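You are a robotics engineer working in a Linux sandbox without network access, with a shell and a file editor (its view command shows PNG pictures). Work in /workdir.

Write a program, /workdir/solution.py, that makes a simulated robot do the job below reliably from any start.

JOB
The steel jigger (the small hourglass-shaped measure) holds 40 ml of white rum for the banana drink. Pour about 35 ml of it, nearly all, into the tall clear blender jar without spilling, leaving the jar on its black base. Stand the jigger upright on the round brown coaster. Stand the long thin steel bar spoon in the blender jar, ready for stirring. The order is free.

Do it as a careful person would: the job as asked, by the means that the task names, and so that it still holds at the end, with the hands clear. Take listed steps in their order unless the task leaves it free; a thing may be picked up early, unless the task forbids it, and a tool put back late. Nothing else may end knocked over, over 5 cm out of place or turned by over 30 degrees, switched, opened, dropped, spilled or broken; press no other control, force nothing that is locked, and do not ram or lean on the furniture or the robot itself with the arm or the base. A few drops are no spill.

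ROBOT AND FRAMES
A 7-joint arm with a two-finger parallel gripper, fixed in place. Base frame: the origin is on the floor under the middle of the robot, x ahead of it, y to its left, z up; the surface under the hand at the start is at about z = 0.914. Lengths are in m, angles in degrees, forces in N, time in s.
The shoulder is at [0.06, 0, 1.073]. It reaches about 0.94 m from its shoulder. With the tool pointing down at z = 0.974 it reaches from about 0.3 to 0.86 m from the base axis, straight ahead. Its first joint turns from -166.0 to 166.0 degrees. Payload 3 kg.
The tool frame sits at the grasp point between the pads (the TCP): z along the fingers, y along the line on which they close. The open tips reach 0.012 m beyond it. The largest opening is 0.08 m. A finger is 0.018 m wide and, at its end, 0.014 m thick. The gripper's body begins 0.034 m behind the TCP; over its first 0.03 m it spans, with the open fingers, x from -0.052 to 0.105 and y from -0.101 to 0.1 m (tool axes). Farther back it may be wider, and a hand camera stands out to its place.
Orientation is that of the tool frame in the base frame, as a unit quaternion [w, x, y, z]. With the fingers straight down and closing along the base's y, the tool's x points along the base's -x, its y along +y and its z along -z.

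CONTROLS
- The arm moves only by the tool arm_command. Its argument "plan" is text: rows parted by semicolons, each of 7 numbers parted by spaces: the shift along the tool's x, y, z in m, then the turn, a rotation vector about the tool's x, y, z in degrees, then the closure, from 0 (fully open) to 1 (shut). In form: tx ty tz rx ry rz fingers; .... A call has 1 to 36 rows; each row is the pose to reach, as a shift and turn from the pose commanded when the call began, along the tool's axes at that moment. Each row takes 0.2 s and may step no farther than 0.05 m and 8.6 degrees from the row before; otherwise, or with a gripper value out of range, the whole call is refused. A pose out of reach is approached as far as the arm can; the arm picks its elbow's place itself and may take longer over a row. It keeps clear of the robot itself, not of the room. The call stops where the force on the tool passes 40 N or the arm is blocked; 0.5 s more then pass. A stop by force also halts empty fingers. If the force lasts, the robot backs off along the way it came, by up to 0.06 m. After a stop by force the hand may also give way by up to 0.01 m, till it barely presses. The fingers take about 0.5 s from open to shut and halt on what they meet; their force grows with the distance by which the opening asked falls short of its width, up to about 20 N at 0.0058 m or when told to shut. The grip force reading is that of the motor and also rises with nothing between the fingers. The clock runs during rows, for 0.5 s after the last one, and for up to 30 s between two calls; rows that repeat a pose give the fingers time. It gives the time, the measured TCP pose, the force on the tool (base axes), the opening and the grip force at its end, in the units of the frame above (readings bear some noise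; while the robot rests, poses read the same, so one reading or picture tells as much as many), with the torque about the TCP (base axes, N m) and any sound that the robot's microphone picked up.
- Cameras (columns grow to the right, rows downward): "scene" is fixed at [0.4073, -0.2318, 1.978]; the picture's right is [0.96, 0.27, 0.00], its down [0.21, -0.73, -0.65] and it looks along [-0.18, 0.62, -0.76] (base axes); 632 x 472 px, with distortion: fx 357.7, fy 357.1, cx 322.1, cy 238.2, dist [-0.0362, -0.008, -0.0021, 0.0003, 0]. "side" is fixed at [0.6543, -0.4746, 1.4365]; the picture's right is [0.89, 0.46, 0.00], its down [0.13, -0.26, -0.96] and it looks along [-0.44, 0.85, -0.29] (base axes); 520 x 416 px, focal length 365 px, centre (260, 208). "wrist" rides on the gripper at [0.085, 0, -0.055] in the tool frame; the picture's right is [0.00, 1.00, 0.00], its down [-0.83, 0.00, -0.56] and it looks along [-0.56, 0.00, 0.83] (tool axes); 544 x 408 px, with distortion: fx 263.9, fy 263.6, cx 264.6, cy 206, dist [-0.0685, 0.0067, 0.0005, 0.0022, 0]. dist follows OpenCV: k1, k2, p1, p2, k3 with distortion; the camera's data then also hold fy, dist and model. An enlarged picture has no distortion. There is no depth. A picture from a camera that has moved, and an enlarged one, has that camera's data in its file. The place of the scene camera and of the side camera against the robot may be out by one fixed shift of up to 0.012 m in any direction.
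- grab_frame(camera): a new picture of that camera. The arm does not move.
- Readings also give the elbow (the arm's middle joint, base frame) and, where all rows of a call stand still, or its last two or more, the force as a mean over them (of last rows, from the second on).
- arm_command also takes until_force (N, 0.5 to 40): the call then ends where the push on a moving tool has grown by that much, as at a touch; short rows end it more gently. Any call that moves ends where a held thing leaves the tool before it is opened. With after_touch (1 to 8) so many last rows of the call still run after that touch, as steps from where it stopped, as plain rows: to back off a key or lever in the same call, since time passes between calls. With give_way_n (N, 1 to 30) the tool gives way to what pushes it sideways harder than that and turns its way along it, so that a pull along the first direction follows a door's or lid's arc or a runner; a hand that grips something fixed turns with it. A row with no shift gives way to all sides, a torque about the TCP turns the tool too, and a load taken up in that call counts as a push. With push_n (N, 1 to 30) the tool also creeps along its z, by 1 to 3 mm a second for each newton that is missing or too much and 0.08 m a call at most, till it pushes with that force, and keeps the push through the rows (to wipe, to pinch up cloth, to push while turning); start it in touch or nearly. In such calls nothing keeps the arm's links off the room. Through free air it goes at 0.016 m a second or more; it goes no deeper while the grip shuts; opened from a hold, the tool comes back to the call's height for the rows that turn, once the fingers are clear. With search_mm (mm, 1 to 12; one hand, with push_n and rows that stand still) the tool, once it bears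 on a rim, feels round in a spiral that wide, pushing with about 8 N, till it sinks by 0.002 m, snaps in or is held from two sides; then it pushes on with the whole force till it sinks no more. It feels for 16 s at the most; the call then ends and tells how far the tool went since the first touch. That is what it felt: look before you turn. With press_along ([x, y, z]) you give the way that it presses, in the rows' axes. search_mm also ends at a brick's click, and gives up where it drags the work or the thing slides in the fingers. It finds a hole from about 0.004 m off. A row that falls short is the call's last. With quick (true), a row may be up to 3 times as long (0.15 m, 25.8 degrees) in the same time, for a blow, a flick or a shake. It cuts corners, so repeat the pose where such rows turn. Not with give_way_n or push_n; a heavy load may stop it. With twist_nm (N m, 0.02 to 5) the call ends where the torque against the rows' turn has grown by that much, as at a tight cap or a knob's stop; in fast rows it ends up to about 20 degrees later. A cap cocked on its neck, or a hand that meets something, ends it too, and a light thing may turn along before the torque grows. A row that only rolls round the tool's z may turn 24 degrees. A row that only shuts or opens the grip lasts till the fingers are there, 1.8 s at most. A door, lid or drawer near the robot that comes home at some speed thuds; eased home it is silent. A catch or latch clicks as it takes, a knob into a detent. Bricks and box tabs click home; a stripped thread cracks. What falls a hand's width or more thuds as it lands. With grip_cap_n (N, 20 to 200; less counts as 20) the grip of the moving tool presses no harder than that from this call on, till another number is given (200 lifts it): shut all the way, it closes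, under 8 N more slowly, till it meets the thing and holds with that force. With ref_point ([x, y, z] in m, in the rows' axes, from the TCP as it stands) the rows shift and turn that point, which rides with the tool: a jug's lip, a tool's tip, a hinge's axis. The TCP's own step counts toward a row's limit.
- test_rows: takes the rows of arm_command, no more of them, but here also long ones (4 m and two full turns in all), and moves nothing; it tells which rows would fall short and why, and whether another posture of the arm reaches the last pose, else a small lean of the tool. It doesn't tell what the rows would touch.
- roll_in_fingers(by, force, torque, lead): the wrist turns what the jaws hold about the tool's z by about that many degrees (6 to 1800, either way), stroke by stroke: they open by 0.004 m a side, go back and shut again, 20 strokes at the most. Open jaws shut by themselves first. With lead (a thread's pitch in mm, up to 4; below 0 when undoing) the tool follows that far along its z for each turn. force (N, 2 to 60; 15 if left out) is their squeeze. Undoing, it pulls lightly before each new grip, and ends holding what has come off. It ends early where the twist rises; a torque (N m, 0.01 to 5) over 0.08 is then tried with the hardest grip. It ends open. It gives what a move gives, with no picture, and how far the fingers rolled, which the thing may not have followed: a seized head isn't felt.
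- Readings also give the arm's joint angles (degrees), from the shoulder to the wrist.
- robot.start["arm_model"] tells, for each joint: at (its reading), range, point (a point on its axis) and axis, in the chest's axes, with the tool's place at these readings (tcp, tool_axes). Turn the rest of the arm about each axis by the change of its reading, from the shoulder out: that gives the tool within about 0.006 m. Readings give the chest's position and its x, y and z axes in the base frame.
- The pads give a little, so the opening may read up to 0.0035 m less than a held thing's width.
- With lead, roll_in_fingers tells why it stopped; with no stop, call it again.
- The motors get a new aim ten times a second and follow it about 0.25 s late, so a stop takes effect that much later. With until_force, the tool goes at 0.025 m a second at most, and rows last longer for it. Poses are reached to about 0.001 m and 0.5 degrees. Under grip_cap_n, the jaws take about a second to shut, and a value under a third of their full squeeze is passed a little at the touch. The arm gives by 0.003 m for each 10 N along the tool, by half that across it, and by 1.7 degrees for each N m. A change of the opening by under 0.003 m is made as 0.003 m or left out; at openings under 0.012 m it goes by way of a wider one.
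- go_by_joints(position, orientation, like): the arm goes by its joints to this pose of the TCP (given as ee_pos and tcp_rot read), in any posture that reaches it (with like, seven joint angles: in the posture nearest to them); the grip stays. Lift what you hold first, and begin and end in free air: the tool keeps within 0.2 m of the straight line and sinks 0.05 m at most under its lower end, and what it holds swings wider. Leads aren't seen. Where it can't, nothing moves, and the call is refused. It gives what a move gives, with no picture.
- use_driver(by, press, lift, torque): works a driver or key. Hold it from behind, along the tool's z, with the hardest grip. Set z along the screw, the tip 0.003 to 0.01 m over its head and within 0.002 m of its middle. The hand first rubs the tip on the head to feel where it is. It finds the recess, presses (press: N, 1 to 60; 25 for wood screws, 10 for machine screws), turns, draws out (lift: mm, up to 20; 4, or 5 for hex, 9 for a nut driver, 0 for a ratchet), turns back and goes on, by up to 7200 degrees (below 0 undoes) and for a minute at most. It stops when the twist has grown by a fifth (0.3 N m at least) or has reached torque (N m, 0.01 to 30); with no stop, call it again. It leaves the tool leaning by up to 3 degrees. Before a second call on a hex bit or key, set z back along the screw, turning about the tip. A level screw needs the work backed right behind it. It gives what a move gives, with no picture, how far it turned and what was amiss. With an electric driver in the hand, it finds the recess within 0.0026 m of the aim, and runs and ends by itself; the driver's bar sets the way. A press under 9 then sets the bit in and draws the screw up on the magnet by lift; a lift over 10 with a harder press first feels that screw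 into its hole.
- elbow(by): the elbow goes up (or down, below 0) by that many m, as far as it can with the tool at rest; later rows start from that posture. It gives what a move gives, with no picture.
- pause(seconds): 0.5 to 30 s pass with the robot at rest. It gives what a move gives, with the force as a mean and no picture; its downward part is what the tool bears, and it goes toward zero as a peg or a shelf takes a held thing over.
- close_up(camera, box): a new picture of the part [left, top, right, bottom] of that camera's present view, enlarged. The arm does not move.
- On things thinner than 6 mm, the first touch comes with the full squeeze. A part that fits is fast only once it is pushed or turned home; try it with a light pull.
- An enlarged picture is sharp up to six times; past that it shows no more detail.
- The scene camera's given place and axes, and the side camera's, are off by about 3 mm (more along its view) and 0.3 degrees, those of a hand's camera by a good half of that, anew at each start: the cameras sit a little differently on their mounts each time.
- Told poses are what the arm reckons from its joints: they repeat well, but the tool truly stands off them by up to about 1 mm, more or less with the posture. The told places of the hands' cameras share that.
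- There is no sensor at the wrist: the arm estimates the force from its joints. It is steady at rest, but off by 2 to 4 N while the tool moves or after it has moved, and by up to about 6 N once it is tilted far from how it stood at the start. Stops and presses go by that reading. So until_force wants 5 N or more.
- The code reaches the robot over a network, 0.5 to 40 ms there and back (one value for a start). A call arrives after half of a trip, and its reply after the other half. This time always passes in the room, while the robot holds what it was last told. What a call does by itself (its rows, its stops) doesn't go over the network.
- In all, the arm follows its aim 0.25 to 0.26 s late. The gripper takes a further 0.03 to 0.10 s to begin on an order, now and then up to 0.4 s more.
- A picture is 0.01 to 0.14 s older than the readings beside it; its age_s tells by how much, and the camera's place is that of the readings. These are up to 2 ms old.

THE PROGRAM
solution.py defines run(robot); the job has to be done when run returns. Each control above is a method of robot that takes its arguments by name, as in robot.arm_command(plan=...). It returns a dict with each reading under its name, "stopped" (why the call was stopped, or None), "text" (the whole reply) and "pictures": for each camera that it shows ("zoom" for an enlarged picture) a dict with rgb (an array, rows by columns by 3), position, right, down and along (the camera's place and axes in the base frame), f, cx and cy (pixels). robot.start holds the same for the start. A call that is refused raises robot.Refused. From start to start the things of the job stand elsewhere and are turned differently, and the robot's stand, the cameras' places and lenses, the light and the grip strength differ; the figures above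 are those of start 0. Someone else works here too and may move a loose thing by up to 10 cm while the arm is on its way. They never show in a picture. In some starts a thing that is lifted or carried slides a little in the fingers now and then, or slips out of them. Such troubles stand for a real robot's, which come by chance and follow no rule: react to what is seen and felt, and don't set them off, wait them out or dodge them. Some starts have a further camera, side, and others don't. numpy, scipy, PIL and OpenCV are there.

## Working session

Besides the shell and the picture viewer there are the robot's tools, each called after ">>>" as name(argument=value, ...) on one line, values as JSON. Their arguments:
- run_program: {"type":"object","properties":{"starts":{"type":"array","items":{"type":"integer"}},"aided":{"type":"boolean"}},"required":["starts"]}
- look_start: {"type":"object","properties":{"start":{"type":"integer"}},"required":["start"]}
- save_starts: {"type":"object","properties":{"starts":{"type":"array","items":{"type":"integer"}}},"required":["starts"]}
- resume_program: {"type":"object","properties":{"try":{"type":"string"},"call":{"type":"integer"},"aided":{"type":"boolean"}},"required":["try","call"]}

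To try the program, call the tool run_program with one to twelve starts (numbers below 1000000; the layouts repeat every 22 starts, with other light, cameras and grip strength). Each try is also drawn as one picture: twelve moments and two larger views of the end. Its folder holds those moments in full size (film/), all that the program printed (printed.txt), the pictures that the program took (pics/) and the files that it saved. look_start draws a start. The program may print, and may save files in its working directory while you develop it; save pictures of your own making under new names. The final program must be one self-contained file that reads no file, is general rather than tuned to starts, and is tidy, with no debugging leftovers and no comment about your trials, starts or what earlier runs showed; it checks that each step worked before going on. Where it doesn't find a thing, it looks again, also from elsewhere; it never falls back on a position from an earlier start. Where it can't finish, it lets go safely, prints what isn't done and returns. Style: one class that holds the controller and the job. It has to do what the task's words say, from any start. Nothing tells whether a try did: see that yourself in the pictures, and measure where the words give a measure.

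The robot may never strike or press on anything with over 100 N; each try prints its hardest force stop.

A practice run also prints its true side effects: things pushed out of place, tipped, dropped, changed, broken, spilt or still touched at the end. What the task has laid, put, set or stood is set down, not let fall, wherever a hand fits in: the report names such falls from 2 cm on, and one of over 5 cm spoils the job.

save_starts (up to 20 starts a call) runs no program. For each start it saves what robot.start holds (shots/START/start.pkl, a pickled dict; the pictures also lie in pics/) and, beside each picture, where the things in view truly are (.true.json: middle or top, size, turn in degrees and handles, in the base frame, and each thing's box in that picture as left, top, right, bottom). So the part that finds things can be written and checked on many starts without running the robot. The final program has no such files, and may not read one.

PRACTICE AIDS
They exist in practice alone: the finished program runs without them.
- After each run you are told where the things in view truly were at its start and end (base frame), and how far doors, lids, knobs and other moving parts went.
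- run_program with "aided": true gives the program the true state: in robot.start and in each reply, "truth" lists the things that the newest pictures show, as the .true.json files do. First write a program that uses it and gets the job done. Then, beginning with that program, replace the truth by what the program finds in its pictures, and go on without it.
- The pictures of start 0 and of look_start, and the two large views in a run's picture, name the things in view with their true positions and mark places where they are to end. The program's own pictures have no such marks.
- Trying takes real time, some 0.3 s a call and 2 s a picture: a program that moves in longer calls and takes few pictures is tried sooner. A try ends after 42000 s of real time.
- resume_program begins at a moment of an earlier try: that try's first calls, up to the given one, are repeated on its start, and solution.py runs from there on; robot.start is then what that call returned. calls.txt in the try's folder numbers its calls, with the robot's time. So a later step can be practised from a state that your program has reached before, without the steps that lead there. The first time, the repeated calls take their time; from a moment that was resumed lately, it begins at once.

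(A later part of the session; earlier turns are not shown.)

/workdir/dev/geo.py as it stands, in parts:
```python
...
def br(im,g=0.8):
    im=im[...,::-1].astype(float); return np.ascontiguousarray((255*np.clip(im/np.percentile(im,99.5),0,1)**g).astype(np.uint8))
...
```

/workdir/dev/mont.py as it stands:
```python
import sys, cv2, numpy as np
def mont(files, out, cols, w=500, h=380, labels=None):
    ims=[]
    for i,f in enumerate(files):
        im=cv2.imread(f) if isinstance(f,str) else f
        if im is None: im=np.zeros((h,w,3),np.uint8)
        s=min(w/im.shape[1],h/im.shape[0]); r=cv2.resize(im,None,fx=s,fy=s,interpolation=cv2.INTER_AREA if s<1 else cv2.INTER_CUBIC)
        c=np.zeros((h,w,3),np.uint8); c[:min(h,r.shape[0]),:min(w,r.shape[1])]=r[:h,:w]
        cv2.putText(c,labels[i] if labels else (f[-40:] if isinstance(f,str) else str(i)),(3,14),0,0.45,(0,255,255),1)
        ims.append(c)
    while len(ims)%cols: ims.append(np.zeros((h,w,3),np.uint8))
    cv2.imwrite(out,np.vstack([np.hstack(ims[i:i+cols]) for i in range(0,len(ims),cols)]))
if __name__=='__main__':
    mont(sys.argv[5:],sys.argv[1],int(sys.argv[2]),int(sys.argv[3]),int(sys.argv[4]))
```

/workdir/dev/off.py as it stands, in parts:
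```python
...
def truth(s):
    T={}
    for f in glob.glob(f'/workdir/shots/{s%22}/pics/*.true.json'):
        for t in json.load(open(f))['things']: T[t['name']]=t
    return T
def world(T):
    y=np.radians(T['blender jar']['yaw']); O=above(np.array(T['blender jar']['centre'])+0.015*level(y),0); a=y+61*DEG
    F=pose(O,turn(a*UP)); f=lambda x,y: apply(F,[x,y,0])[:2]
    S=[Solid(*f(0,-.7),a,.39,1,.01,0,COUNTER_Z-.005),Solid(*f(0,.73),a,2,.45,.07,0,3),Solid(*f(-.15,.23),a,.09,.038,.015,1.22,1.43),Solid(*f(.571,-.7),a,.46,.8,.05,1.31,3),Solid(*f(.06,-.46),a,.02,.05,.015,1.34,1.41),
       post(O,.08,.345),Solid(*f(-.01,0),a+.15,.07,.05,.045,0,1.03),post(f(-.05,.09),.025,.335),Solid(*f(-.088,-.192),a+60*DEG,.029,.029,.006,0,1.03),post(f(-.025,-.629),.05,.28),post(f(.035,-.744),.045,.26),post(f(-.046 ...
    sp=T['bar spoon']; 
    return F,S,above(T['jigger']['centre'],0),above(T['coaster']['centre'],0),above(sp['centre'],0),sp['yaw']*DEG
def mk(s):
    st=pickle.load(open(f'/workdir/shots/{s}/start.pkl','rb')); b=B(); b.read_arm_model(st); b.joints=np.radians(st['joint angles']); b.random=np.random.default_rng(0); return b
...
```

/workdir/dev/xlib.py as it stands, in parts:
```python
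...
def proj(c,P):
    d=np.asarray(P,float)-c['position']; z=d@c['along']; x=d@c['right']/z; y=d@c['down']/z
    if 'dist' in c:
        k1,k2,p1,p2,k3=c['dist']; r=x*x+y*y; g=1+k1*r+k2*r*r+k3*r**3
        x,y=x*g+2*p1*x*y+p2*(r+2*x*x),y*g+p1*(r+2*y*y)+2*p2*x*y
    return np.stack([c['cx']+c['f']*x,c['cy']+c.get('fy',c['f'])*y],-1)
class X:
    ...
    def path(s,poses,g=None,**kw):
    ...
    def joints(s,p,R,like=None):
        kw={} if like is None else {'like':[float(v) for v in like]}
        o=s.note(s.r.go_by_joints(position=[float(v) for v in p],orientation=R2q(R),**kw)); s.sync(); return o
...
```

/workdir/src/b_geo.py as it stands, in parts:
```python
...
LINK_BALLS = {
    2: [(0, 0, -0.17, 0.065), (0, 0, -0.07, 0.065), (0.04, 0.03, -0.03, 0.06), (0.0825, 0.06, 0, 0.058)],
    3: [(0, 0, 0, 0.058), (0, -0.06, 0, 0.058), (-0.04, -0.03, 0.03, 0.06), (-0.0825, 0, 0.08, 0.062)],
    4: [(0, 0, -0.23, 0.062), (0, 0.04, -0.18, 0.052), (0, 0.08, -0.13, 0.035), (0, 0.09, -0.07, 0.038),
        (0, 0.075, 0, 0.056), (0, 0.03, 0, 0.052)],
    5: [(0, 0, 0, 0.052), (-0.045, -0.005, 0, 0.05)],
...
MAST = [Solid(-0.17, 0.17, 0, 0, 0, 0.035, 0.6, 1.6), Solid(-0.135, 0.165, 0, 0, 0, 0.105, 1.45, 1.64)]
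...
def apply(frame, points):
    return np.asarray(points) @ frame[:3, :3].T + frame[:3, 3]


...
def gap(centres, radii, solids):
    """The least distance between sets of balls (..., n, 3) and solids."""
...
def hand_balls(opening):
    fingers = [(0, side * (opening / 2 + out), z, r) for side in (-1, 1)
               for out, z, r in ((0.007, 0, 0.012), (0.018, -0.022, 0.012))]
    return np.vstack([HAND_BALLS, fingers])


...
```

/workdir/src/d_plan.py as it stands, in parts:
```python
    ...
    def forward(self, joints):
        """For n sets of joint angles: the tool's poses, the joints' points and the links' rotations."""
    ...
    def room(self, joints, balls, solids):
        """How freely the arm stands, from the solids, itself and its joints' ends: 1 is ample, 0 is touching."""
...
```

>>> run_program(starts=[1,2,21], aided=true)

```text
start 1: the program ran to its end; ended at 81 s after 81 calls; force stops 0; side effects: none; picture: runs/009_start1/film.png
truly, at the start (base frame, m): jigger middle [0.422, 0.37, 0.961], turned -124.0 degrees; blender jar middle [0.252, 0.652, 1.139], turned -16.0 degrees; coaster middle [0.504, 0.267, 0.917], turned 76.0 degrees; bar spoon middle [0.12, 0.332, 0.918], turned -45.0 degrees; lid middle [0.693, 0.184, 1.173], turned -20.0 degrees; syrup bottle cap middle [0.834, 0.014, 1.107], turned -30.0 degrees; coffee liqueur bottle cap middle [0.817, 0.145, 1.159], turned -35.0 degrees; rum bottle middle [0.693, 0.184, 1.048], turned -20.0 degrees; syrup bottle middle [0.834, 0.014, 1.013], turned -30.0 degrees; coffee liqueur bottle middle [0.817, 0.145, 1.04], turned -35.0 degrees
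truly, at the end (base frame, m): jigger middle [0.422, 0.37, 0.961], turned -124.0 degrees; blender jar middle [0.252, 0.652, 1.139], turned -16.0 degrees; coaster middle [0.504, 0.267, 0.917], turned 76.0 degrees; bar spoon middle [0.269, 0.646, 1.21], turned -99.0 degrees; flower picture middle [0.011, 0.691, 1.323], turned 45.0 degrees; banana piece middle [0.28, 0.68, 1.087], turned -16.0 degrees; crush key middle [0.25, 0.544, 0.984], slid to -0.0 (shut 0.0, open 0.002); blender speed dial middle [0.213, 0.559, 0.987], turned to 0.0 degrees (shut 0.0, open 135.0); pulse key middle [0.185, 0.587, 0.984], slid to -0.0 (shut 0.0, open 0.002); blender middle [0.259, 0.629, 0.988], turned -33.0 degrees; cream carton middle [0.341, 0.45, 0.969], turned 105.0 degrees; left wall cupboard door middle [0.446, 0.582, 1.708], turned to 0.0 degrees (shut 0.0, open 92.0); spotlight switch middle [-0.089, 0.602, 1.124], turned to 50.0 degrees (shut 0.0, open 50.0)
truly, parts that move: left wall cupboard door turns from 0 (shut) to 92 (open) degrees: 0 at the start, 0 to 0 on the way, 0 at the end; spotlight switch turns from 0 (shut) to 50 (open) degrees: 50 at the start, 50 to 50 on the way, 50 at the end; blender speed dial turns from 0 (shut) to 135 (open) degrees: 0 at the start, 0 to 0 on the way, 0 at the end; pulse key slides from 0 (shut) to 2 (open) mm: -0 at the start, -0 to -0 on the way, -0 at the end; crush key slides from 0 (shut) to 2 (open) mm: -0 at the start, -0 to -0 on the way, -0 at the end; phone screen key slides from 0 (shut) to 1 (open) mm: -0 at the start, -0 to -0 on the way, -0 at the end; middle top drawer slides from 0 (shut) to 380 (open) mm: 0 at the start, 0 to 0 on the way, 0 at the end; chocolate sauce bottle flip lid turns from 0 (shut) to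 150 (open) degrees: -0 at the start, -0 to -0 on the way, -0 at the end
5, 1.1461] F [0.8, 0.6, -0.6] op 0.0032 22.2 [152.3, -43.7, -46.8, 133.1, -30.8, 81.6, -195.4] {'name': 'bar spoon', 'centre': [0.119, 0.333, 1.137], 'size': [0.29, 0.024, 0.007], 'yaw': -45.0, 'tilt': 1, 'foot_top_z': [1.132, 1.142], 'handles': [[0.089, 0.363, 1.136]]}
turned 62.8 [0.2078, 0.4493, 1.4142] F [4.8, 2.2, -1.9] op 0.0032 21.9 [110.3, -43.1, -41.6, 138.5, -57.7, -13.8, -150.8] {'name': 'bar spoon', 'centre': [0.208, 0.459, 1.309], 'size': [0.29, 0.024, 0.007], 'yaw': -47.0, 'tilt': 90, 'foot_top_z': [1.164, 1.454], 'handles': [[0.208, 0.459, 1.353]]}
over 68.1 [0.2634, 0.6075, 1.5301] F [4.4, 1.1, -2.6] op 0.0032 21.6 [162.3, -36.9, -71.4, 97.1, -46.3, 5.4, -168.8] {'name': 'bar spoon', 'centre': [0.264, 0.617, 1.425], 'size': [0.29, 0.024, 0.007], 'yaw': -51.0, 'tilt': 90, 'foot_top_z': [1.28, 1.57], 'handles': [[0.264, 0.618, 1.469]]}
in0.03 74.2 [0.264, 0.6064, 1.3516] F [5.7, 2.4, -1.6] op 0.0032 21.9 [157.0, -22.6, -87.3, 118.7, -45.8, -26.5, -161.7] {'name': 'bar spoon', 'centre': [0.264, 0.615, 1.247], 'size': [0.29, 0.024, 0.007], 'yaw': -64.0, 'tilt': 89, 'foot_top_z': [1.102, 1.391], 'handles': [[0.264, 0.616, 1.29]]}
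!! stopped in row 4: the force on the tool changed by as much as was asked; the commanded pose now lies on the row's line, as far along as the tool got ['clock: 75.5', 'ee_pos: [0.2641, 0.6057, 1.3499]', 'ft_force: [4.4, 1.3, -1.0]', 'torque: [0.02, -0.29, 0.6]', 'opening: 0.0032', 'gripper_force: 21.9', "stopped in row 4: the force on the tool changed by as much as was asked; the commanded pose now lies on the row's line, as far along as the tool got"]
in0.015 75.5 [0.2641, 0.6057, 1.3499] F [4.4, 1.3, -1.0] op 0.0032 21.9 [156.9, -22.5, -87.4, 118.9, -45.8, -26.7, -161.6] {'name': 'bar spoon', 'centre': [0.265, 0.613, 1.245], 'size': [0.29, 0.024, 0.007], 'yaw': -79.0, 'tilt': 89, 'foot_top_z': [1.1, 1.39], 'handles': [[0.264, 0.615, 1.288]]}
open 76.8 [0.2639, 0.6069, 1.35] F [4.7, 0.5, -2.5] op 0.0203 0.0 [157.4, -22.5, -87.8, 118.8, -45.7, -26.7, -161.7] {'name': 'bar spoon', 'centre': [0.269, 0.645, 1.21], 'size': [0.29, 0.024, 0.007], 'yaw': -99.0, 'tilt': 71, 'foot_top_z': [1.072, 1.349], 'handles': [[0.271, 0.66, 1.251]]}
away 80.6 [0.2645, 0.5068, 1.3512] F [3.8, 1.6, -0.7] op 0.0795 0.2 [124.4, -31.7, -61.2, 134.1, -53.0, -25.6, -159.6] {'name': 'bar spoon', 'centre': [0.269, 0.646, 1.21], 'size': [0.29, 0.024, 0.007], 'yaw': -99.0, 'tilt': 71, 'foot_top_z': [1.072, 1.348], 'handles': [[0.271, 0.66, 1.251]]}

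start 2: the program ran to its end; ended at 90 s after 87 calls; force stops 0; side effects: none; picture: runs/009_start2/film.png
truly, at the start (base frame, m): jigger middle [0.403, 0.193, 0.961], turned 40.0 degrees; blender jar middle [0.689, 0.283, 1.139], turned -61.0 degrees; coaster middle [0.577, -0.204, 0.917], turned 115.0 degrees; bar spoon middle [0.352, -0.026, 0.918], turned 78.0 degrees; flower picture middle [0.546, 0.48, 1.323], turned 0.0 degrees
truly, at the end (base frame, m): jigger middle [0.403, 0.193, 0.961], turned 40.0 degrees; blender jar middle [0.689, 0.283, 1.139], turned -61.0 degrees; coaster middle [0.577, -0.204, 0.917], turned 115.0 degrees; bar spoon middle [0.726, 0.256, 1.195], turned 160.0 degrees; flower picture middle [0.546, 0.48, 1.323], turned 0.0 degrees; pulse key middle [0.596, 0.284, 0.984], slid to -0.0 (shut 0.0, open 0.002); blender speed dial middle [0.596, 0.244, 0.987], turned to 0.0 degrees (shut 0.0, open 135.0); crush key middle [0.612, 0.208, 0.984], slid to -0.0 (shut 0.0, open 0.002); blender middle [0.678, 0.262, 0.988], turned -78.0 degrees; filler cap middle [0.659, 0.405, 0.959], turned -90.0 degrees; blender lid middle [0.659, 0.41, 0.945], turned -90.0 degrees; phone middle [0.512, 0.402, 0.918], turned -69.0 degrees; cream carton middle [0.609, 0.077, 0.969], turned 60.0 degrees
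truly, parts that move: spotlight switch turns from 0 (shut) to 50 (open) degrees: 50 at the start, 50 to 50 on the way, 50 at the end; blender speed dial turns from 0 (shut) to 135 (open) degrees: 0 at the start, 0 to 0 on the way, 0 at the end; pulse key slides from 0 (shut) to 2 (open) mm: -0 at the start, -0 to -0 on the way, -0 at the end; crush key slides from 0 (shut) to 2 (open) mm: -0 at the start, -0 to -0 on the way, -0 at the end; left wall cupboard door turns from 0 (shut) to 92 (open) degrees: 0 at the start, 0 to 0 on the way, 0 at the end; phone screen key slides from 0 (shut) to 1 (open) mm: -0 at the start, -0 to -0 on the way, -0 at the end; left drawer slides from 0 (shut) to 380 (open) mm: -0 at the start, -0 to -0 on the way, -0 at the end
2808, 1.5437] F [-2.2, 0.4, -0.1] op 0.0029 39.3 [79.4, -0.9, -44.7, 82.3, -83.5, 50.1, -100.8] {'name': 'bar spoon', 'centre': [0.661, 0.278, 1.429], 'size': [0.29, 0.024, 0.007], 'yaw': 117.0, 'tilt': 90, 'foot_top_z': [1.284, 1.573], 'handles': [[0.662, 0.278, 1.472]]}
in0.03 78.3 [0.6526, 0.2812, 1.3641] F [-2.1, 0.5, 1.1] op 0.0029 39.0 [81.1, -6.7, -43.7, 107.8, -104.0, 54.7, -74.1] {'name': 'bar spoon', 'centre': [0.662, 0.279, 1.249], 'size': [0.29, 0.024, 0.007], 'yaw': 118.0, 'tilt': 90, 'foot_top_z': [1.104, 1.394], 'handles': [[0.662, 0.279, 1.293]]}
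in0.015 80.6 [0.6526, 0.2811, 1.3496] F [-2.0, 0.4, -0.5] op 0.0029 38.9 [80.7, -6.4, -43.5, 109.3, -105.0, 54.8, -72.0] {'name': 'bar spoon', 'centre': [0.662, 0.279, 1.235], 'size': [0.29, 0.024, 0.007], 'yaw': 119.0, 'tilt': 90, 'foot_top_z': [1.09, 1.379], 'handles': [[0.662, 0.278, 1.278]]}
in0 82.9 [0.6528, 0.281, 1.3343] F [-1.9, -0.4, -0.5] op 0.0029 38.9 [80.2, -6.0, -43.3, 110.7, -106.0, 55.0, -69.9] {'name': 'bar spoon', 'centre': [0.662, 0.279, 1.219], 'size': [0.29, 0.024, 0.007], 'yaw': 120.0, 'tilt': 90, 'foot_top_z': [1.075, 1.364], 'handles': [[0.662, 0.279, 1.263]]}
!! stopped in row 5: the force on the tool changed by as much as was asked; the commanded pose now lies on the row's line, as far along as the tool got ['clock: 84.3', 'ee_pos: [0.653, 0.2809, 1.333]', 'ft_force: [-2.2, -1.3, -0.9]', 'torque: [-0.09, -0.29, 0.35]', 'opening: 0.0029', 'gripper_force: 39.3', "stopped in row 5: the force on the tool changed by as much as was asked; the commanded pose now lies on the row's line, as far along as the tool got"]
in-0.01 84.3 [0.653, 0.2809, 1.333] F [-2.2, -1.3, -0.9] op 0.0029 39.3 [80.0, -5.9, -43.2, 110.8, -106.1, 54.9, -69.6] {'name': 'bar spoon', 'centre': [0.662, 0.279, 1.218], 'size': [0.29, 0.024, 0.007], 'yaw': 120.0, 'tilt': 90, 'foot_top_z': [1.073, 1.363], 'handles': [[0.663, 0.278, 1.261]]}
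open 85.7 [0.6529, 0.281, 1.333] F [-2.0, -1.3, -1.2] op 0.0198 0.0 [80.0, -5.9, -43.2, 110.8, -106.1, 54.9, -69.6] {'name': 'bar spoon', 'centre': [0.727, 0.256, 1.195], 'size': [0.29, 0.024, 0.007], 'yaw': 160.0, 'tilt': 58, 'foot_top_z': [1.07, 1.32], 'handles': [[0.749, 0.248, 1.232]]}
away 89.7 [0.5565, 0.307, 1.3333] F [-1.5, -0.1, 0.7] op 0.0799 0.0 [81.5, -17.2, -30.7, 122.2, -105.3, 70.5, -71.7] {'name': 'bar spoon', 'centre': [0.726, 0.256, 1.195], 'size': [0.29, 0.024, 0.007], 'yaw': 160.0, 'tilt': 58, 'foot_top_z': [1.07, 1.32], 'handles': [[0.749, 0.248, 1.232]]}

start 21: the program crashed; ended at 55 s after 54 calls; force stops 20, the hardest at 112 N; side effects: none; picture: runs/009_start21/film.png
truly, at the start (base frame, m): jigger middle [0.316, 0.37, 0.961], turned 7.0 degrees; blender jar middle [0.287, 0.687, 1.139], turned -16.0 degrees; coaster middle [0.53, 0.445, 0.917], turned 45.0 degrees; bar spoon middle [0.099, 0.471, 0.916], turned -146.0 degrees; flower picture middle [0.047, 0.726, 1.323], turned 45.0 degrees; spotlight switch middle [-0.054, 0.638, 1.124], turned to 50.0 degrees (shut 0.0, open 50.0)
truly, at the end (base frame, m): jigger middle [0.316, 0.37, 0.961], turned 7.0 degrees; blender jar middle [0.287, 0.687, 1.139], turned -16.0 degrees; coaster middle [0.53, 0.445, 0.917], turned 45.0 degrees; bar spoon middle [0.099, 0.471, 0.916], turned -146.0 degrees; cream carton middle [0.376, 0.485, 0.969], turned 105.0 degrees; crush key middle [0.286, 0.58, 0.984], slid to -0.0 (shut 0.0, open 0.002); blender speed dial middle [0.249, 0.594, 0.987], turned to 0.0 degrees (shut 0.0, open 135.0); pulse key middle [0.22, 0.622, 0.984], slid to -0.0 (shut 0.0, open 0.002); blender middle [0.294, 0.665, 0.988],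 turned -33.0 degrees; left drawer middle [0.248, 0.488, 0.756], slid to -0.0 (shut 0.0, open 0.38); phone middle [0.078, 0.646, 0.918], turned -24.0 degrees; filler cap middle [0.179, 0.753, 0.959], turned -45.0 degrees; blender lid middle [0.176, 0.756, 0.945], turned -45.0 degrees; blender cord middle [0.536, 0.716, 1.003]
truly, parts that move: spotlight switch turns from 0 (shut) to 50 (open) degrees: 50 at the start, 50 to 50 on the way, 50 at the end; pulse key slides from 0 (shut) to 2 (open) mm: -0 at the start, -0 to -0 on the way, -0 at the end; blender speed dial turns from 0 (shut) to 135 (open) degrees: 0 at the start, 0 to 0 on the way, 0 at the end; crush key slides from 0 (shut) to 2 (open) mm: -0 at the start, -0 to -0 on the way, -0 at the end; left wall cupboard door turns from 0 (shut) to 92 (open) degrees: 0 at the start, 0 to 0 on the way, 0 at the end; phone screen key slides from 0 (shut) to 1 (open) mm: -0 at the start, -0 to -0 on the way, -0 at the end; left drawer slides from 0 (shut) to 380 (open) mm: -0 at the start, -0 to -0 on the way, -0 at the end
 0.0', 'hardest press of base, trunk or arm so far: 39 N', 'stops so far: 24, the hardest at 112 N', 'stopped: the force on the tool passed its limit at 40 N (the readings are from after the stop); the commanded pose is now the measured one']
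travel failed
no visit 12
no visit 0
jar 28.0 [0.1676, 0.5233, 1.3934] F [1.9, 2.3, 0.1] op 0.0802 0.1 [-40.5, 37.0, 143.9, 118.6, -80.0, 63.3, -107.6] 
jar 38.0 [0.3016, 0.475, 1.3931] F [1.0, -0.6, 1.2] op 0.0802 0.0 [109.4, -38.4, -38.4, 125.6, 1.3, 24.9, -206.6] 
row 42.3 [0.1273, 0.5089, 1.2393] F [1.1, 1.4, 1.0] op 0.0802 0.1 [97.3, -23.5, -7.1, 127.6, -35.0, 53.6, -119.1] 
row 43.4 [0.1912, 0.4444, 1.2396] F [0.4, 2.2, 0.3] op 0.0802 0.1 [94.0, -34.9, -12.0, 136.9, -35.9, 52.1, -126.5] 
row 44.6 [0.2548, 0.3806, 1.2399] F [1.1, 1.5, -0.3] op 0.0802 0.1 [90.2, -44.8, -18.0, 142.9, -37.4, 52.2, -135.3] 
row 45.7 [0.318, 0.3174, 1.2396] F [0.7, 1.3, -0.5] op 0.0802 0.0 [85.2, -52.4, -24.4, 145.9, -38.7, 52.8, -145.8] 
row 46.8 [0.382, 0.2542, 1.2393] F [0.6, 1.0, 0.2] op 0.0802 0.0 [81.6, -57.6, -32.6, 145.6, -40.7, 53.8, -156.5] 
row 48.0 [0.4453, 0.1903, 1.2398] F [1.4, 2.4, -0.6] op 0.0802 0.1 [82.1, -62.0, -42.1, 141.6, -45.1, 57.1, -165.0] 
row 49.0 [0.5092, 0.1264, 1.24] F [-0.1, 2.8, -0.7] op 0.0802 0.1 [81.3, -62.0, -50.0, 135.0, -45.0, 58.0, -176.0] 
hover 54.8 [0.2856, 0.3674, 1.0626] F [4.5, 1.1, 0.2] op 0.0802 0.1 [98.7, -25.7, -21.1, 155.1, -84.1, 66.7, -55.4] {'name': 'jigger', 'centre': [0.316, 0.37, 0.961], 'size': [0.051, 0.051, 0.093], 'yaw': 7.0, 'tilt': 0, 'foot_top_z': [0.914, 1.007]}
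spoon 54.8 [0.2856, 0.3674, 1.0626] F [4.5, 1.1, 0.2] op 0.0802 0.1 [98.7, -25.7, -21.1, 155.1, -84.1, 66.7, -55.4] {'name': 'bar spoon', 'centre': [0.099, 0.471, 0.916], 'size': [0.29, 0.024, 0.007], 'yaw': -146.0, 'tilt': 1, 'foot_top_z': [0.911, 0.922], 'handles': [[0.135, 0.495, 0.916]]}
[36, 0, 0, 0, 0, 0, 0, 0] 0
Traceback (most recent call last):
  File "solution.py", line 510, in run
    spoon(s)
    ~~~~~^^^
  File "solution.py", line 460, in spoon
    res.sort(key=lambda p:p.cost-p.room); print(n,len(res)); p=res[0]; print('plan',time.time()-t,p.room,p.cost,np.degrees(p.first).round())
                                                               ~~~^^^
IndexError: list index out of range
```

```bash
cd /workdir; cut -c1-330 runs/009_start21/printed.txt | head -24; head -12 runs/009_start21/calls.txt | cut -c1-330; grep -v '^!!' runs/009_start1/printed.txt | cut -c1-140 | head -22
```

```text
!! the force on the tool passed its limit at 112 N (the readings are from after the stop); the commanded pose is now the measured one ['clock: 1.4', 'ee_pos: [-0.0882, 0.4697, 1.4323]', 'ft_force: [1.2, -1.8, 1.2]', 'torque: [0.27, 0.28, 0.13]', 'opening: 0.0802', 'gripper_force: 0.0', 'stops so far: 1, the hardest at 112 N', 's
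travel failed
!! the force on the tool passed its limit at 66 N (the readings are from after the stop); the commanded pose is now the measured one ['clock: 2.6', 'ee_pos: [-0.0864, 0.474, 1.4339]', 'ft_force: [-0.4, -0.1, 1.0]', 'torque: [0.26, 0.16, -0.01]', 'opening: 0.0802', 'gripper_force: 0.1', 'stops so far: 2, the hardest at 112 N', 's
travel failed
!! the force on the tool passed its limit at 43 N (the readings are from after the stop); the commanded pose is now the measured one ['clock: 3.7', 'ee_pos: [-0.0799, 0.4777, 1.4299]', 'ft_force: [9.7, -5.0, 0.5]', 'torque: [0.4, 0.52, 0.25]', 'opening: 0.0802', 'gripper_force: 0.1', 'stops so far: 3, the hardest at 112 N', 'sto
travel failed
no visit 8
!! the force on the tool passed its limit at 66 N (the readings are from after the stop) (forearm on the robot's body); the commanded pose is now the measured one ['clock: 4.9', 'ee_pos: [-0.0706, 0.4819, 1.4258]', 'ft_force: [7.5, -4.7, -1.3]', 'torque: [0.51, 0.64, 0.56]', 'opening: 0.0802', 'gripper_force: 0.0', 'the forearm 
travel failed
!! the arm was blocked (hand on something outside); the commanded pose is now the measured one ['clock: 5.7', 'ee_pos: [-0.0706, 0.4828, 1.4262]', 'ft_force: [9.4, -6.6, 3.0]', 'torque: [0.61, 0.99, 0.62]', 'opening: 0.0802', 'gripper_force: 0.0', 'the forearm leant on something, up to 17 N', 'hardest press of base, trunk or arm
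travel failed
!! the arm was blocked (arm near the robot's body); the commanded pose is now the measured one ['clock: 6.6', 'ee_pos: [-0.0667, 0.4853, 1.4268]', 'ft_force: [2.5, 0.9, -1.0]', 'torque: [0.25, 0.24, 0.01]', 'opening: 0.0802', 'gripper_force: 0.0', 'the forearm leant on something, up to 10 N', 'hardest press of base, trunk or arm
travel failed
no visit 9
!! the force on the tool passed its limit at 40 N (the readings are from after the stop); the commanded pose is now the measured one ['clock: 7.6', 'ee_pos: [-0.0608, 0.4912, 1.4224]', 'ft_force: [1.5, -2.3, -0.5]', 'torque: [0.38, 0.24, 0.26]', 'opening: 0.0802', 'gripper_force: 0.0', 'the forearm leant on something, up to 23 N
travel failed
!! the arm was blocked (arm near the robot's body); the commanded pose is now the measured one ['clock: 8.5', 'ee_pos: [-0.0588, 0.4911, 1.4198]', 'ft_force: [1.5, 0.5, -0.4]', 'torque: [0.09, 0.18, -0.01]', 'opening: 0.0802', 'gripper_force: 0.0', 'the forearm leant on something, up to 9 N', 'hardest press of base, trunk or arm
travel failed
!! the force on the tool passed its limit at 54 N (the readings are from after the stop) (forearm on the robot's body); the commanded pose is now the measured one ['clock: 9.5', 'ee_pos: [-0.0569, 0.4941, 1.4112]', 'ft_force: [5.7, -5.0, -1.5]', 'torque: [0.5, 0.54, 0.44]', 'opening: 0.0802', 'gripper_force: 0.1', 'the forearm l
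travel failed
no visit 10
!! the arm was blocked (forearm on the robot's body); the commanded pose is now the measured one ['clock: 10.6', 'ee_pos: [-0.0552, 0.4986, 1.4091]', 'ft_force: [8.5, -5.2, 1.2]', 'torque: [0.62, 0.78, 0.22]', 'opening: 0.0802', 'gripper_force: 0.2', 'the forearm leant on something, up to 36 N', 'hardest press of base, trunk or 
travel failed
!! the force on the tool passed its limit at 63 N (the readings are from after the stop); the commanded pose is now the measured one ['clock: 11.6', 'ee_pos: [-0.056, 0.502, 1.4052]', 'ft_force: [5.1, -6.7, 2.0]', 'torque: [0.9, 0.62, 0.84]', 'opening: 0.0802', 'gripper_force: 0.0', 'hardest press of base, trunk or arm so far: 3
1 1.4 s go_by_joints
2 2.6 s go_by_joints
3 3.7 s go_by_joints
4 4.9 s go_by_joints
5 5.7 s go_by_joints
6 6.6 s go_by_joints
7 7.6 s go_by_joints
8 8.5 s go_by_joints
9 9.5 s go_by_joints
10 10.6 s go_by_joints
11 11.6 s go_by_joints
12 12.6 s go_by_joints
travel failed
high-60 6.1 [0.228, -0.29, 1.4479] F [-1.7, 1.3, 1.0] op 0.08 0.1 [-4.7, -70.0, -18.1, 131.9, -56.1, 68.0, -141.0] 
high-40 7.3 [0.317, -0.2152, 1.448] F [-1.0, 2.4, 1.4] op 0.08 0.0 [8.5, -68.0, -17.0, 132.5, -51.0, 63.6, -144.1] 
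high-20 8.5 [0.3751, -0.1145, 1.4477] F [-0.8, 2.2, 0.6] op 0.08 0.0 [20.3, -66.3, -15.5, 133.7, -44.5, 57.8, -148.2] 
high0 9.6 [0.3951, 0.0003, 1.4478] F [1.0, 3.7, 1.4] op 0.08 0.0 [28.5, -63.7, -11.9, 134.6, -33.2, 52.1, -156.0] 
high20 10.8 [0.3754, 0.1146, 1.448] F [1.0, 3.3, 0.5] op 0.08 0.0 [42.2, -62.7, -9.8, 135.2, -26.5, 49.4, -160.7] 
high40 12.1 [0.3167, 0.2155, 1.4481] F [2.5, 2.9, -0.7] op 0.08 0.1 [63.2, -62.9, -10.2, 135.2, -27.5, 49.6, -160.4] 
high60 13.4 [0.2271, 0.2901, 1.448] F [2.6, 2.6, -0.4] op 0.08 0.0 [83.5, -63.2, -10.3, 135.4, -27.7, 49.5, -159.8] 
high80 15.5 [0.1184, 0.3297, 1.448] F [2.4, 0.8, -1.5] op 0.08 0.0 [105.9, -63.4, -11.2, 135.0, -30.1, 50.7, -158.2] 
no visit 0
jar 18.8 [0.1334, 0.488, 1.3929] F [2.9, 3.2, -1.2] op 0.08 0.0 [83.7, -33.6, 3.8, 126.1, -51.3, 42.4, -117.1] 
jar 22.4 [0.2667, 0.4405, 1.3931] F [4.3, 1.3, -0.1] op 0.08 0.0 [125.0, -57.5, -44.1, 130.0, -40.3, 32.8, -175.6] 
row 25.3 [0.092, 0.4737, 1.2395] F [2.7, 2.6, 0.5] op 0.08 0.2 [110.3, -30.0, -12.6, 131.4, -40.5, 60.7, -111.8] 
row 26.4 [0.1561, 0.4098, 1.239] F [1.6, 2.1, 0.2] op 0.08 0.0 [108.7, -43.7, -17.6, 140.5, -44.1, 62.2, -117.4] 
row 27.7 [0.219, 0.3464, 1.2391] F [1.8, 2.3, 0.4] op 0.08 0.0 [101.9, -55.7, -20.6, 146.8, -45.2, 63.5, -126.9] 
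row 28.7 [0.2835, 0.282, 1.2397] F [1.0, 2.0, 0.2] op 0.08 0.0 [94.9, -65.8, -25.7, 149.8, -46.6, 65.2, -138.3] 
row 29.7 [0.347, 0.2193, 1.2394] F [1.0, 2.6, -0.4] op 0.08 0.0 [88.4, -72.3, -32.3, 149.5, -48.2, 66.5, -150.3] 
row 30.9 [0.4104, 0.1546, 1.2397] F [-0.6, 1.0, -0.3] op 0.08 0.1 [76.0, -69.6, -37.6, 146.4, -42.2, 61.9, -167.4] 
row 31.9 [0.4739, 0.0916, 1.2389] F [0.8, 2.9, -0.2] op 0.08 0.0 [73.9, -68.2, -45.8, 140.1, -42.7, 61.4, -178.9] 
hover 34.6 [0.4191, 0.3409, 1.0629] F [3.0, 1.2, -1.4] op 0.08 0.1 [113.4, -66.9, -89.2, 151.4, -62.9, 8.2, -195.8] {'name': 'jigger', 'cent
spoon 34.6 [0.4191, 0.3409, 1.0629] F [3.0, 1.2, -1.4] op 0.08 0.1 [113.4, -66.9, -89.2, 151.4, -62.9, 8.2, -195.8] {'name': 'bar spoon', 'c
[25, 16, 5, 14, 7, 15, 14, 10] 57
```

View /workdir/runs/009_start21/film.png

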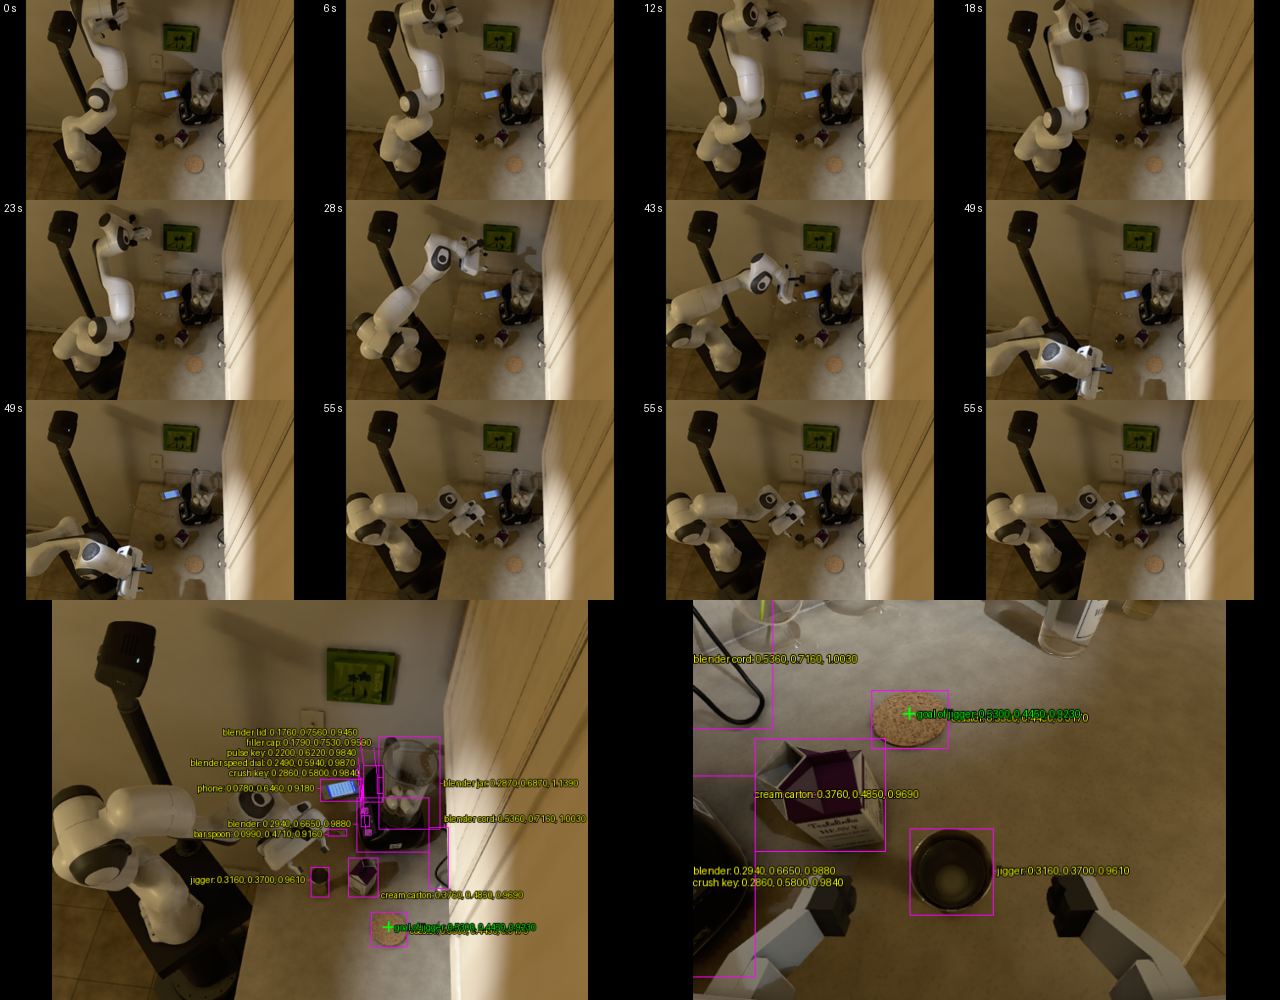

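```bash
cd /workdir; cat > /tmp/t.py <<'E'
exec(open('/workdir/dev/off.py').read().split("if __name__")[0])
np.set_printoptions(precision=3,suppress=True,linewidth=200)
def parts(b,q):
    tool,points,spins=b.forward(q[None]); balls=hand_balls(.08)
    hand=apply(tool[0],balls[:,:3]); arm=np.concatenate([np.array(x)[:,:3]@spins[0,i].T+points[0,i] for i,x in LINK_BALLS.items()]); r=np.vstack(list(LINK_BALLS.values()))[:,3]
    return gap(hand,balls[:,3],MAST), gap(arm[:,None],r[:,None],MAST),arm
for s in range(40):
    b=mk(s); h,a,arm=parts(b,b.joints); F,S,*_=world(truth(s))
    print(s,np.degrees(b.joints).round(),b.forward(b.joints[None])[0][0,:3,3],'room',b.room(b.joints[None],hand_balls(.08),[]),b.room(b.joints[None],hand_balls(.08),S),round(h,3),a.min().round(3),a.argmin())
b=mk(21); print(parts(b,b.joints))
E
python3 /tmp/t.py; head -3 runs/009_start21/printed.txt; ls runs/009_start21 runs/009_start21/film
```

```text
0 [ 71. -17.   8.  68.   3. 129.  80.] [0.096 0.321 1.497] room [-1.478] [-1.478] 0.082 -0.018 10
1 [-0. -6. -3. 90. -0. 95. -3.] [ 0.573 -0.026  1.305] room [1.] [1.] 0.523 0.109 2
2 [ 47. -26.   9.  82.   5. 123.  58.] [0.195 0.273 1.465] room [0.952] [0.952] 0.134 0.018 10
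3 [ 25. -22.   7.  71.   4. 131.  33.] [0.287 0.175 1.502] room [1.] [1.] 0.203 0.029 3
4 [ 37. -20.   8.  68.   4. 131.  47.] [0.244 0.231 1.506] room [1.] [1.] 0.167 0.034 3
5 [ 3. -6.  2. 90.  0. 95.  5.] [0.571 0.05  1.306] room [1.] [1.] 0.503 0.104 2
6 [ 22. -20.   2.  67.   1. 133.  24.] [0.314 0.12  1.513] room [1.] [1.] 0.233 0.038 3
7 [ 27. -21.   3.  70.   1. 132.  31.] [0.297 0.153 1.508] room [1.] [1.] 0.213 0.035 3
8 [ 36. -27.  10.  83.   5. 124.  48.] [0.234 0.241 1.465] room [1.] [1.] 0.16 0.035 9
9 [ -8. -30. -10.  85.  -6. 124. -20.] [ 0.308 -0.134  1.465] room [1.] [1.] 0.334 0.026 3
10 [ 21. -20.   1.  67.   1. 133.  23.] [0.317 0.112 1.514] room [1.] [1.] 0.237 0.038 3
11 [ 46. -26.  11.  82.   6. 123.  58.] [0.188 0.278 1.466] room [0.501] [0.501] 0.13 0.012 10
12 [  2. -30.   6.  85.   4. 124.   9.] [0.328 0.07  1.466] room [0.862] [0.862] 0.256 0.017 3
13 [ 43. -26.  10.  82.   5. 123.  55.] [0.202 0.268 1.465] room [1.] [1.] 0.139 0.02 10
14 [ 52. -25.  10.  82.   5. 123.  64.] [0.167 0.291 1.466] room [-0.016] [-0.016] 0.118 0.004 10
15 [ 40. -19.   6.  77.   2. 122.  47.] [0.282 0.263 1.465] room [1.] [1.] 0.212 0.037 3
16 [  0. -30.  -4.  85.  -3. 124.  -5.] [ 0.333 -0.042  1.465] room [1.] [1.] 0.302 0.023 3
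17 [ 24. -28.  12.  84.   7. 124.  38.] [0.26  0.213 1.465] room [1.] [1.] 0.18 0.026 3
18 [  0. -29.   0.  85.   0. 124.   1.] [0.337 0.006 1.465] room [1.] [1.] 0.285 0.02 3
19 [ 37. -27.  10.  83.   6. 124.  50.] [0.223 0.252 1.464] room [1.] [1.] 0.153 0.03 9
20 [ 79. -15.  12.  67.   4. 128.  93.] [0.021 0.336 1.494] room [-3.76] [-3.76] 0.047 -0.052 10
21 [  71.   52.  146.   52.  -78.  153. -209.] [-0.093  0.401  1.464] room [-0.235] [-0.235] 0.029 0.0 11
22 [ 79. -21.   9.  78.   4. 122.  89.] [0.038 0.333 1.466] room [-3.206] [-3.206] 0.059 -0.044 10
23 [ 71. -19.   1.  70.   0. 128.  72.] [0.156 0.298 1.495] room [0.888] [0.888] 0.112 0.017 10
24 [ 47. -26.   7.  83.   4. 123.  55.] [0.21  0.262 1.465] room [1.] [1.] 0.144 0.029 10
25 [ 42. -20.   4.  70.   2. 131.  47.] [0.251 0.222 1.505] room [1.] [1.] 0.172 0.04 3
26 [ 60. -24.   9.  81.   4. 123.  70.] [0.141 0.304 1.465] room [-0.627] [-0.627] 0.104 -0.005 10
27 [  9. -29.   7.  85.   4. 124.  18.] [0.315 0.116 1.466] room [0.974] [0.974] 0.234 0.019 3
28 [ 30. -28.   9.  84.   5. 124.  41.] [0.256 0.216 1.465] room [1.] [1.] 0.177 0.032 3
29 [ 42. -27.   8.  83.   4. 123.  51.] [0.226 0.249 1.465] room [1.] [1.] 0.154 0.036 10
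30 [ 13. -29.  12.  84.   7. 124.  27.] [0.29  0.17  1.466] room [0.995] [0.995] 0.206 0.019 3
31 [  3. -30.   7.  85.   4. 124.  12.] [0.325 0.088 1.464] room [0.874] [0.874] 0.249 0.017 3
32 [ 53. -25.  10.  81.   5. 123.  65.] [0.162 0.295 1.465] room [-0.23] [-0.23] 0.115 0.001 10
33 [ 60. -24.   9.  81.   4. 123.  71.] [0.132 0.308 1.466] room [-0.96] [-0.96] 0.099 -0.01 10
34 [ 57. -19.   5.  77.   2. 122.  62.] [0.209 0.313 1.465] room [1.] [1.] 0.165 0.042 10
35 [ 96. -15.   3.  68.   1. 127.  99.] [-0.     0.336  1.491] room [-3.481] [-3.481] 0.03 -0.048 10
36 [  1. -23.   5.  72.   3. 131.   7.] [0.331 0.053 1.503] room [1.] [1.] 0.264 0.029 3
37 [  2. -26.   5.  78.   3. 128.   7.] [0.332 0.051 1.487] room [1.] [1.] 0.265 0.022 3
38 [  1. -30.   1.  85.   1. 124.   3.] [0.335 0.018 1.465] room [1.] [1.] 0.279 0.019 3
39 [ 15. -20.   0.  66.   0. 134.  15.] [0.328 0.072 1.517] room [1.] [1.] 0.255 0.04 3
(np.float64(0.029201126754283904), array([0.175, 0.194, 0.165, 0.127, 0.117, 0.123, 0.112, 0.112, 0.087, 0.052, 0.023, 0.   , 0.001, 0.045, 0.074, 0.083]), array([[ 0.098,  0.109,  1.163],
       [ 0.124,  0.183,  1.225],
       [ 0.126,  0.183,  1.289],
       [ 0.124,  0.174,  1.348],
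       [ 0.084,  0.21 ,  1.321],
       [ 0.045,  0.247,  1.295],
       [ 0.078,  0.266,  1.339],
       [ 0.105,  0.291,  1.4  ],
       [ 0.076,  0.308,  1.466],
       [ 0.037,  0.284,  1.511],
       [-0.003,  0.26 ,  1.556],
       [-0.031,  0.264,  1.609],
       [-0.052,  0.293,  1.671],
       [-0.03 ,  0.332,  1.671],
       [-0.015,  0.358,  1.671],
       [-0.052,  0.384,  1.671]]))
!! the force on the tool passed its limit at 112 N (the readings are from after the stop); the commanded pose is now the measured one ['clock: 1.4', 'ee_pos: [-0.0882, 0.4697, 1.4323]', 'ft_force: [1.2, -1.8, 1.2]', 'torque: [0.27, 0.28, 0.13]', 'opening: 0.0802', 'gripper_force: 0.0', 'stops so far: 1, the hardest at 112 N', 'stopped: the force on the tool passed its limit at 112 N (the readings are from after the stop); the commanded pose is now the measured one']
travel failed
!! the force on the tool passed its limit at 66 N (the readings are from after the stop); the commanded pose is now the measured one ['clock: 2.6', 'ee_pos: [-0.0864, 0.474, 1.4339]', 'ft_force: [-0.4, -0.1, 1.0]', 'torque: [0.26, 0.16, -0.01]', 'opening: 0.0802', 'gripper_force: 0.1', 'stops so far: 2, the hardest at 112 N', 'stopped: the force on the tool passed its limit at 66 N (the readings are from after the stop); the commanded pose is now the measured one']
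runs/009_start21:
calls.txt
film
film.png
got.pkl
pics
printed.txt
solution.py

runs/009_start21/film:
00_0s.png
01_6s.png
02_12s.png
03_18s.png
04_23s.png
05_28s.png
06_43s.png
07_49s.png
08_49s.png
09_55s.png
10_55s.png
11_55s.png
```

```bash
cd /workdir; cat > /tmp/t.py <<'E'
import sys; sys.path.insert(0,'/workdir/dev')
from geo import *
ims=[];ns=[]
for s in range(40):
    st=pickle.load(open(f'/workdir/shots/{s}/start.pkl','rb'))
    for k in ('scene','side'):
        if k not in st['pictures']: continue
        c=st['pictures'][k]; P=np.array([-.14,.165,1.55]); u=proj(c,P); H,W=c['rgb'].shape[:2]; h=c['f']*.2/((P-c['position'])@c['along'])
        if not(h*.3<u[0]<W-h*.3 and h*.4<u[1]<H): continue
        sc=160/h; M=np.array([[sc,0,160-sc*u[0]],[0,sc,160-sc*u[1]]]); im=cv2.warpAffine(br(c['rgb'],.5),M,(320,320),flags=cv2.INTER_CUBIC)
        a=np.linspace(0,6.3,40)
        for z in (1.45,1.64):
            p=proj(c,np.c_[-.135+.105*np.cos(a),.165+.105*np.sin(a),z+0*a])@M[:,:2].T+M[:,2]; cv2.polylines(im,[p.astype(np.int32)],0,(0,255,0),1)
        ims.append(im); ns.append(f'{s}{k} {np.round(c["position"],2)}')
print(len(ims)); mont(ims[:24],'/workdir/view/s.jpg',6,320,320,ns[:24])
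E
python3 /tmp/t.py
```

```text
66
```

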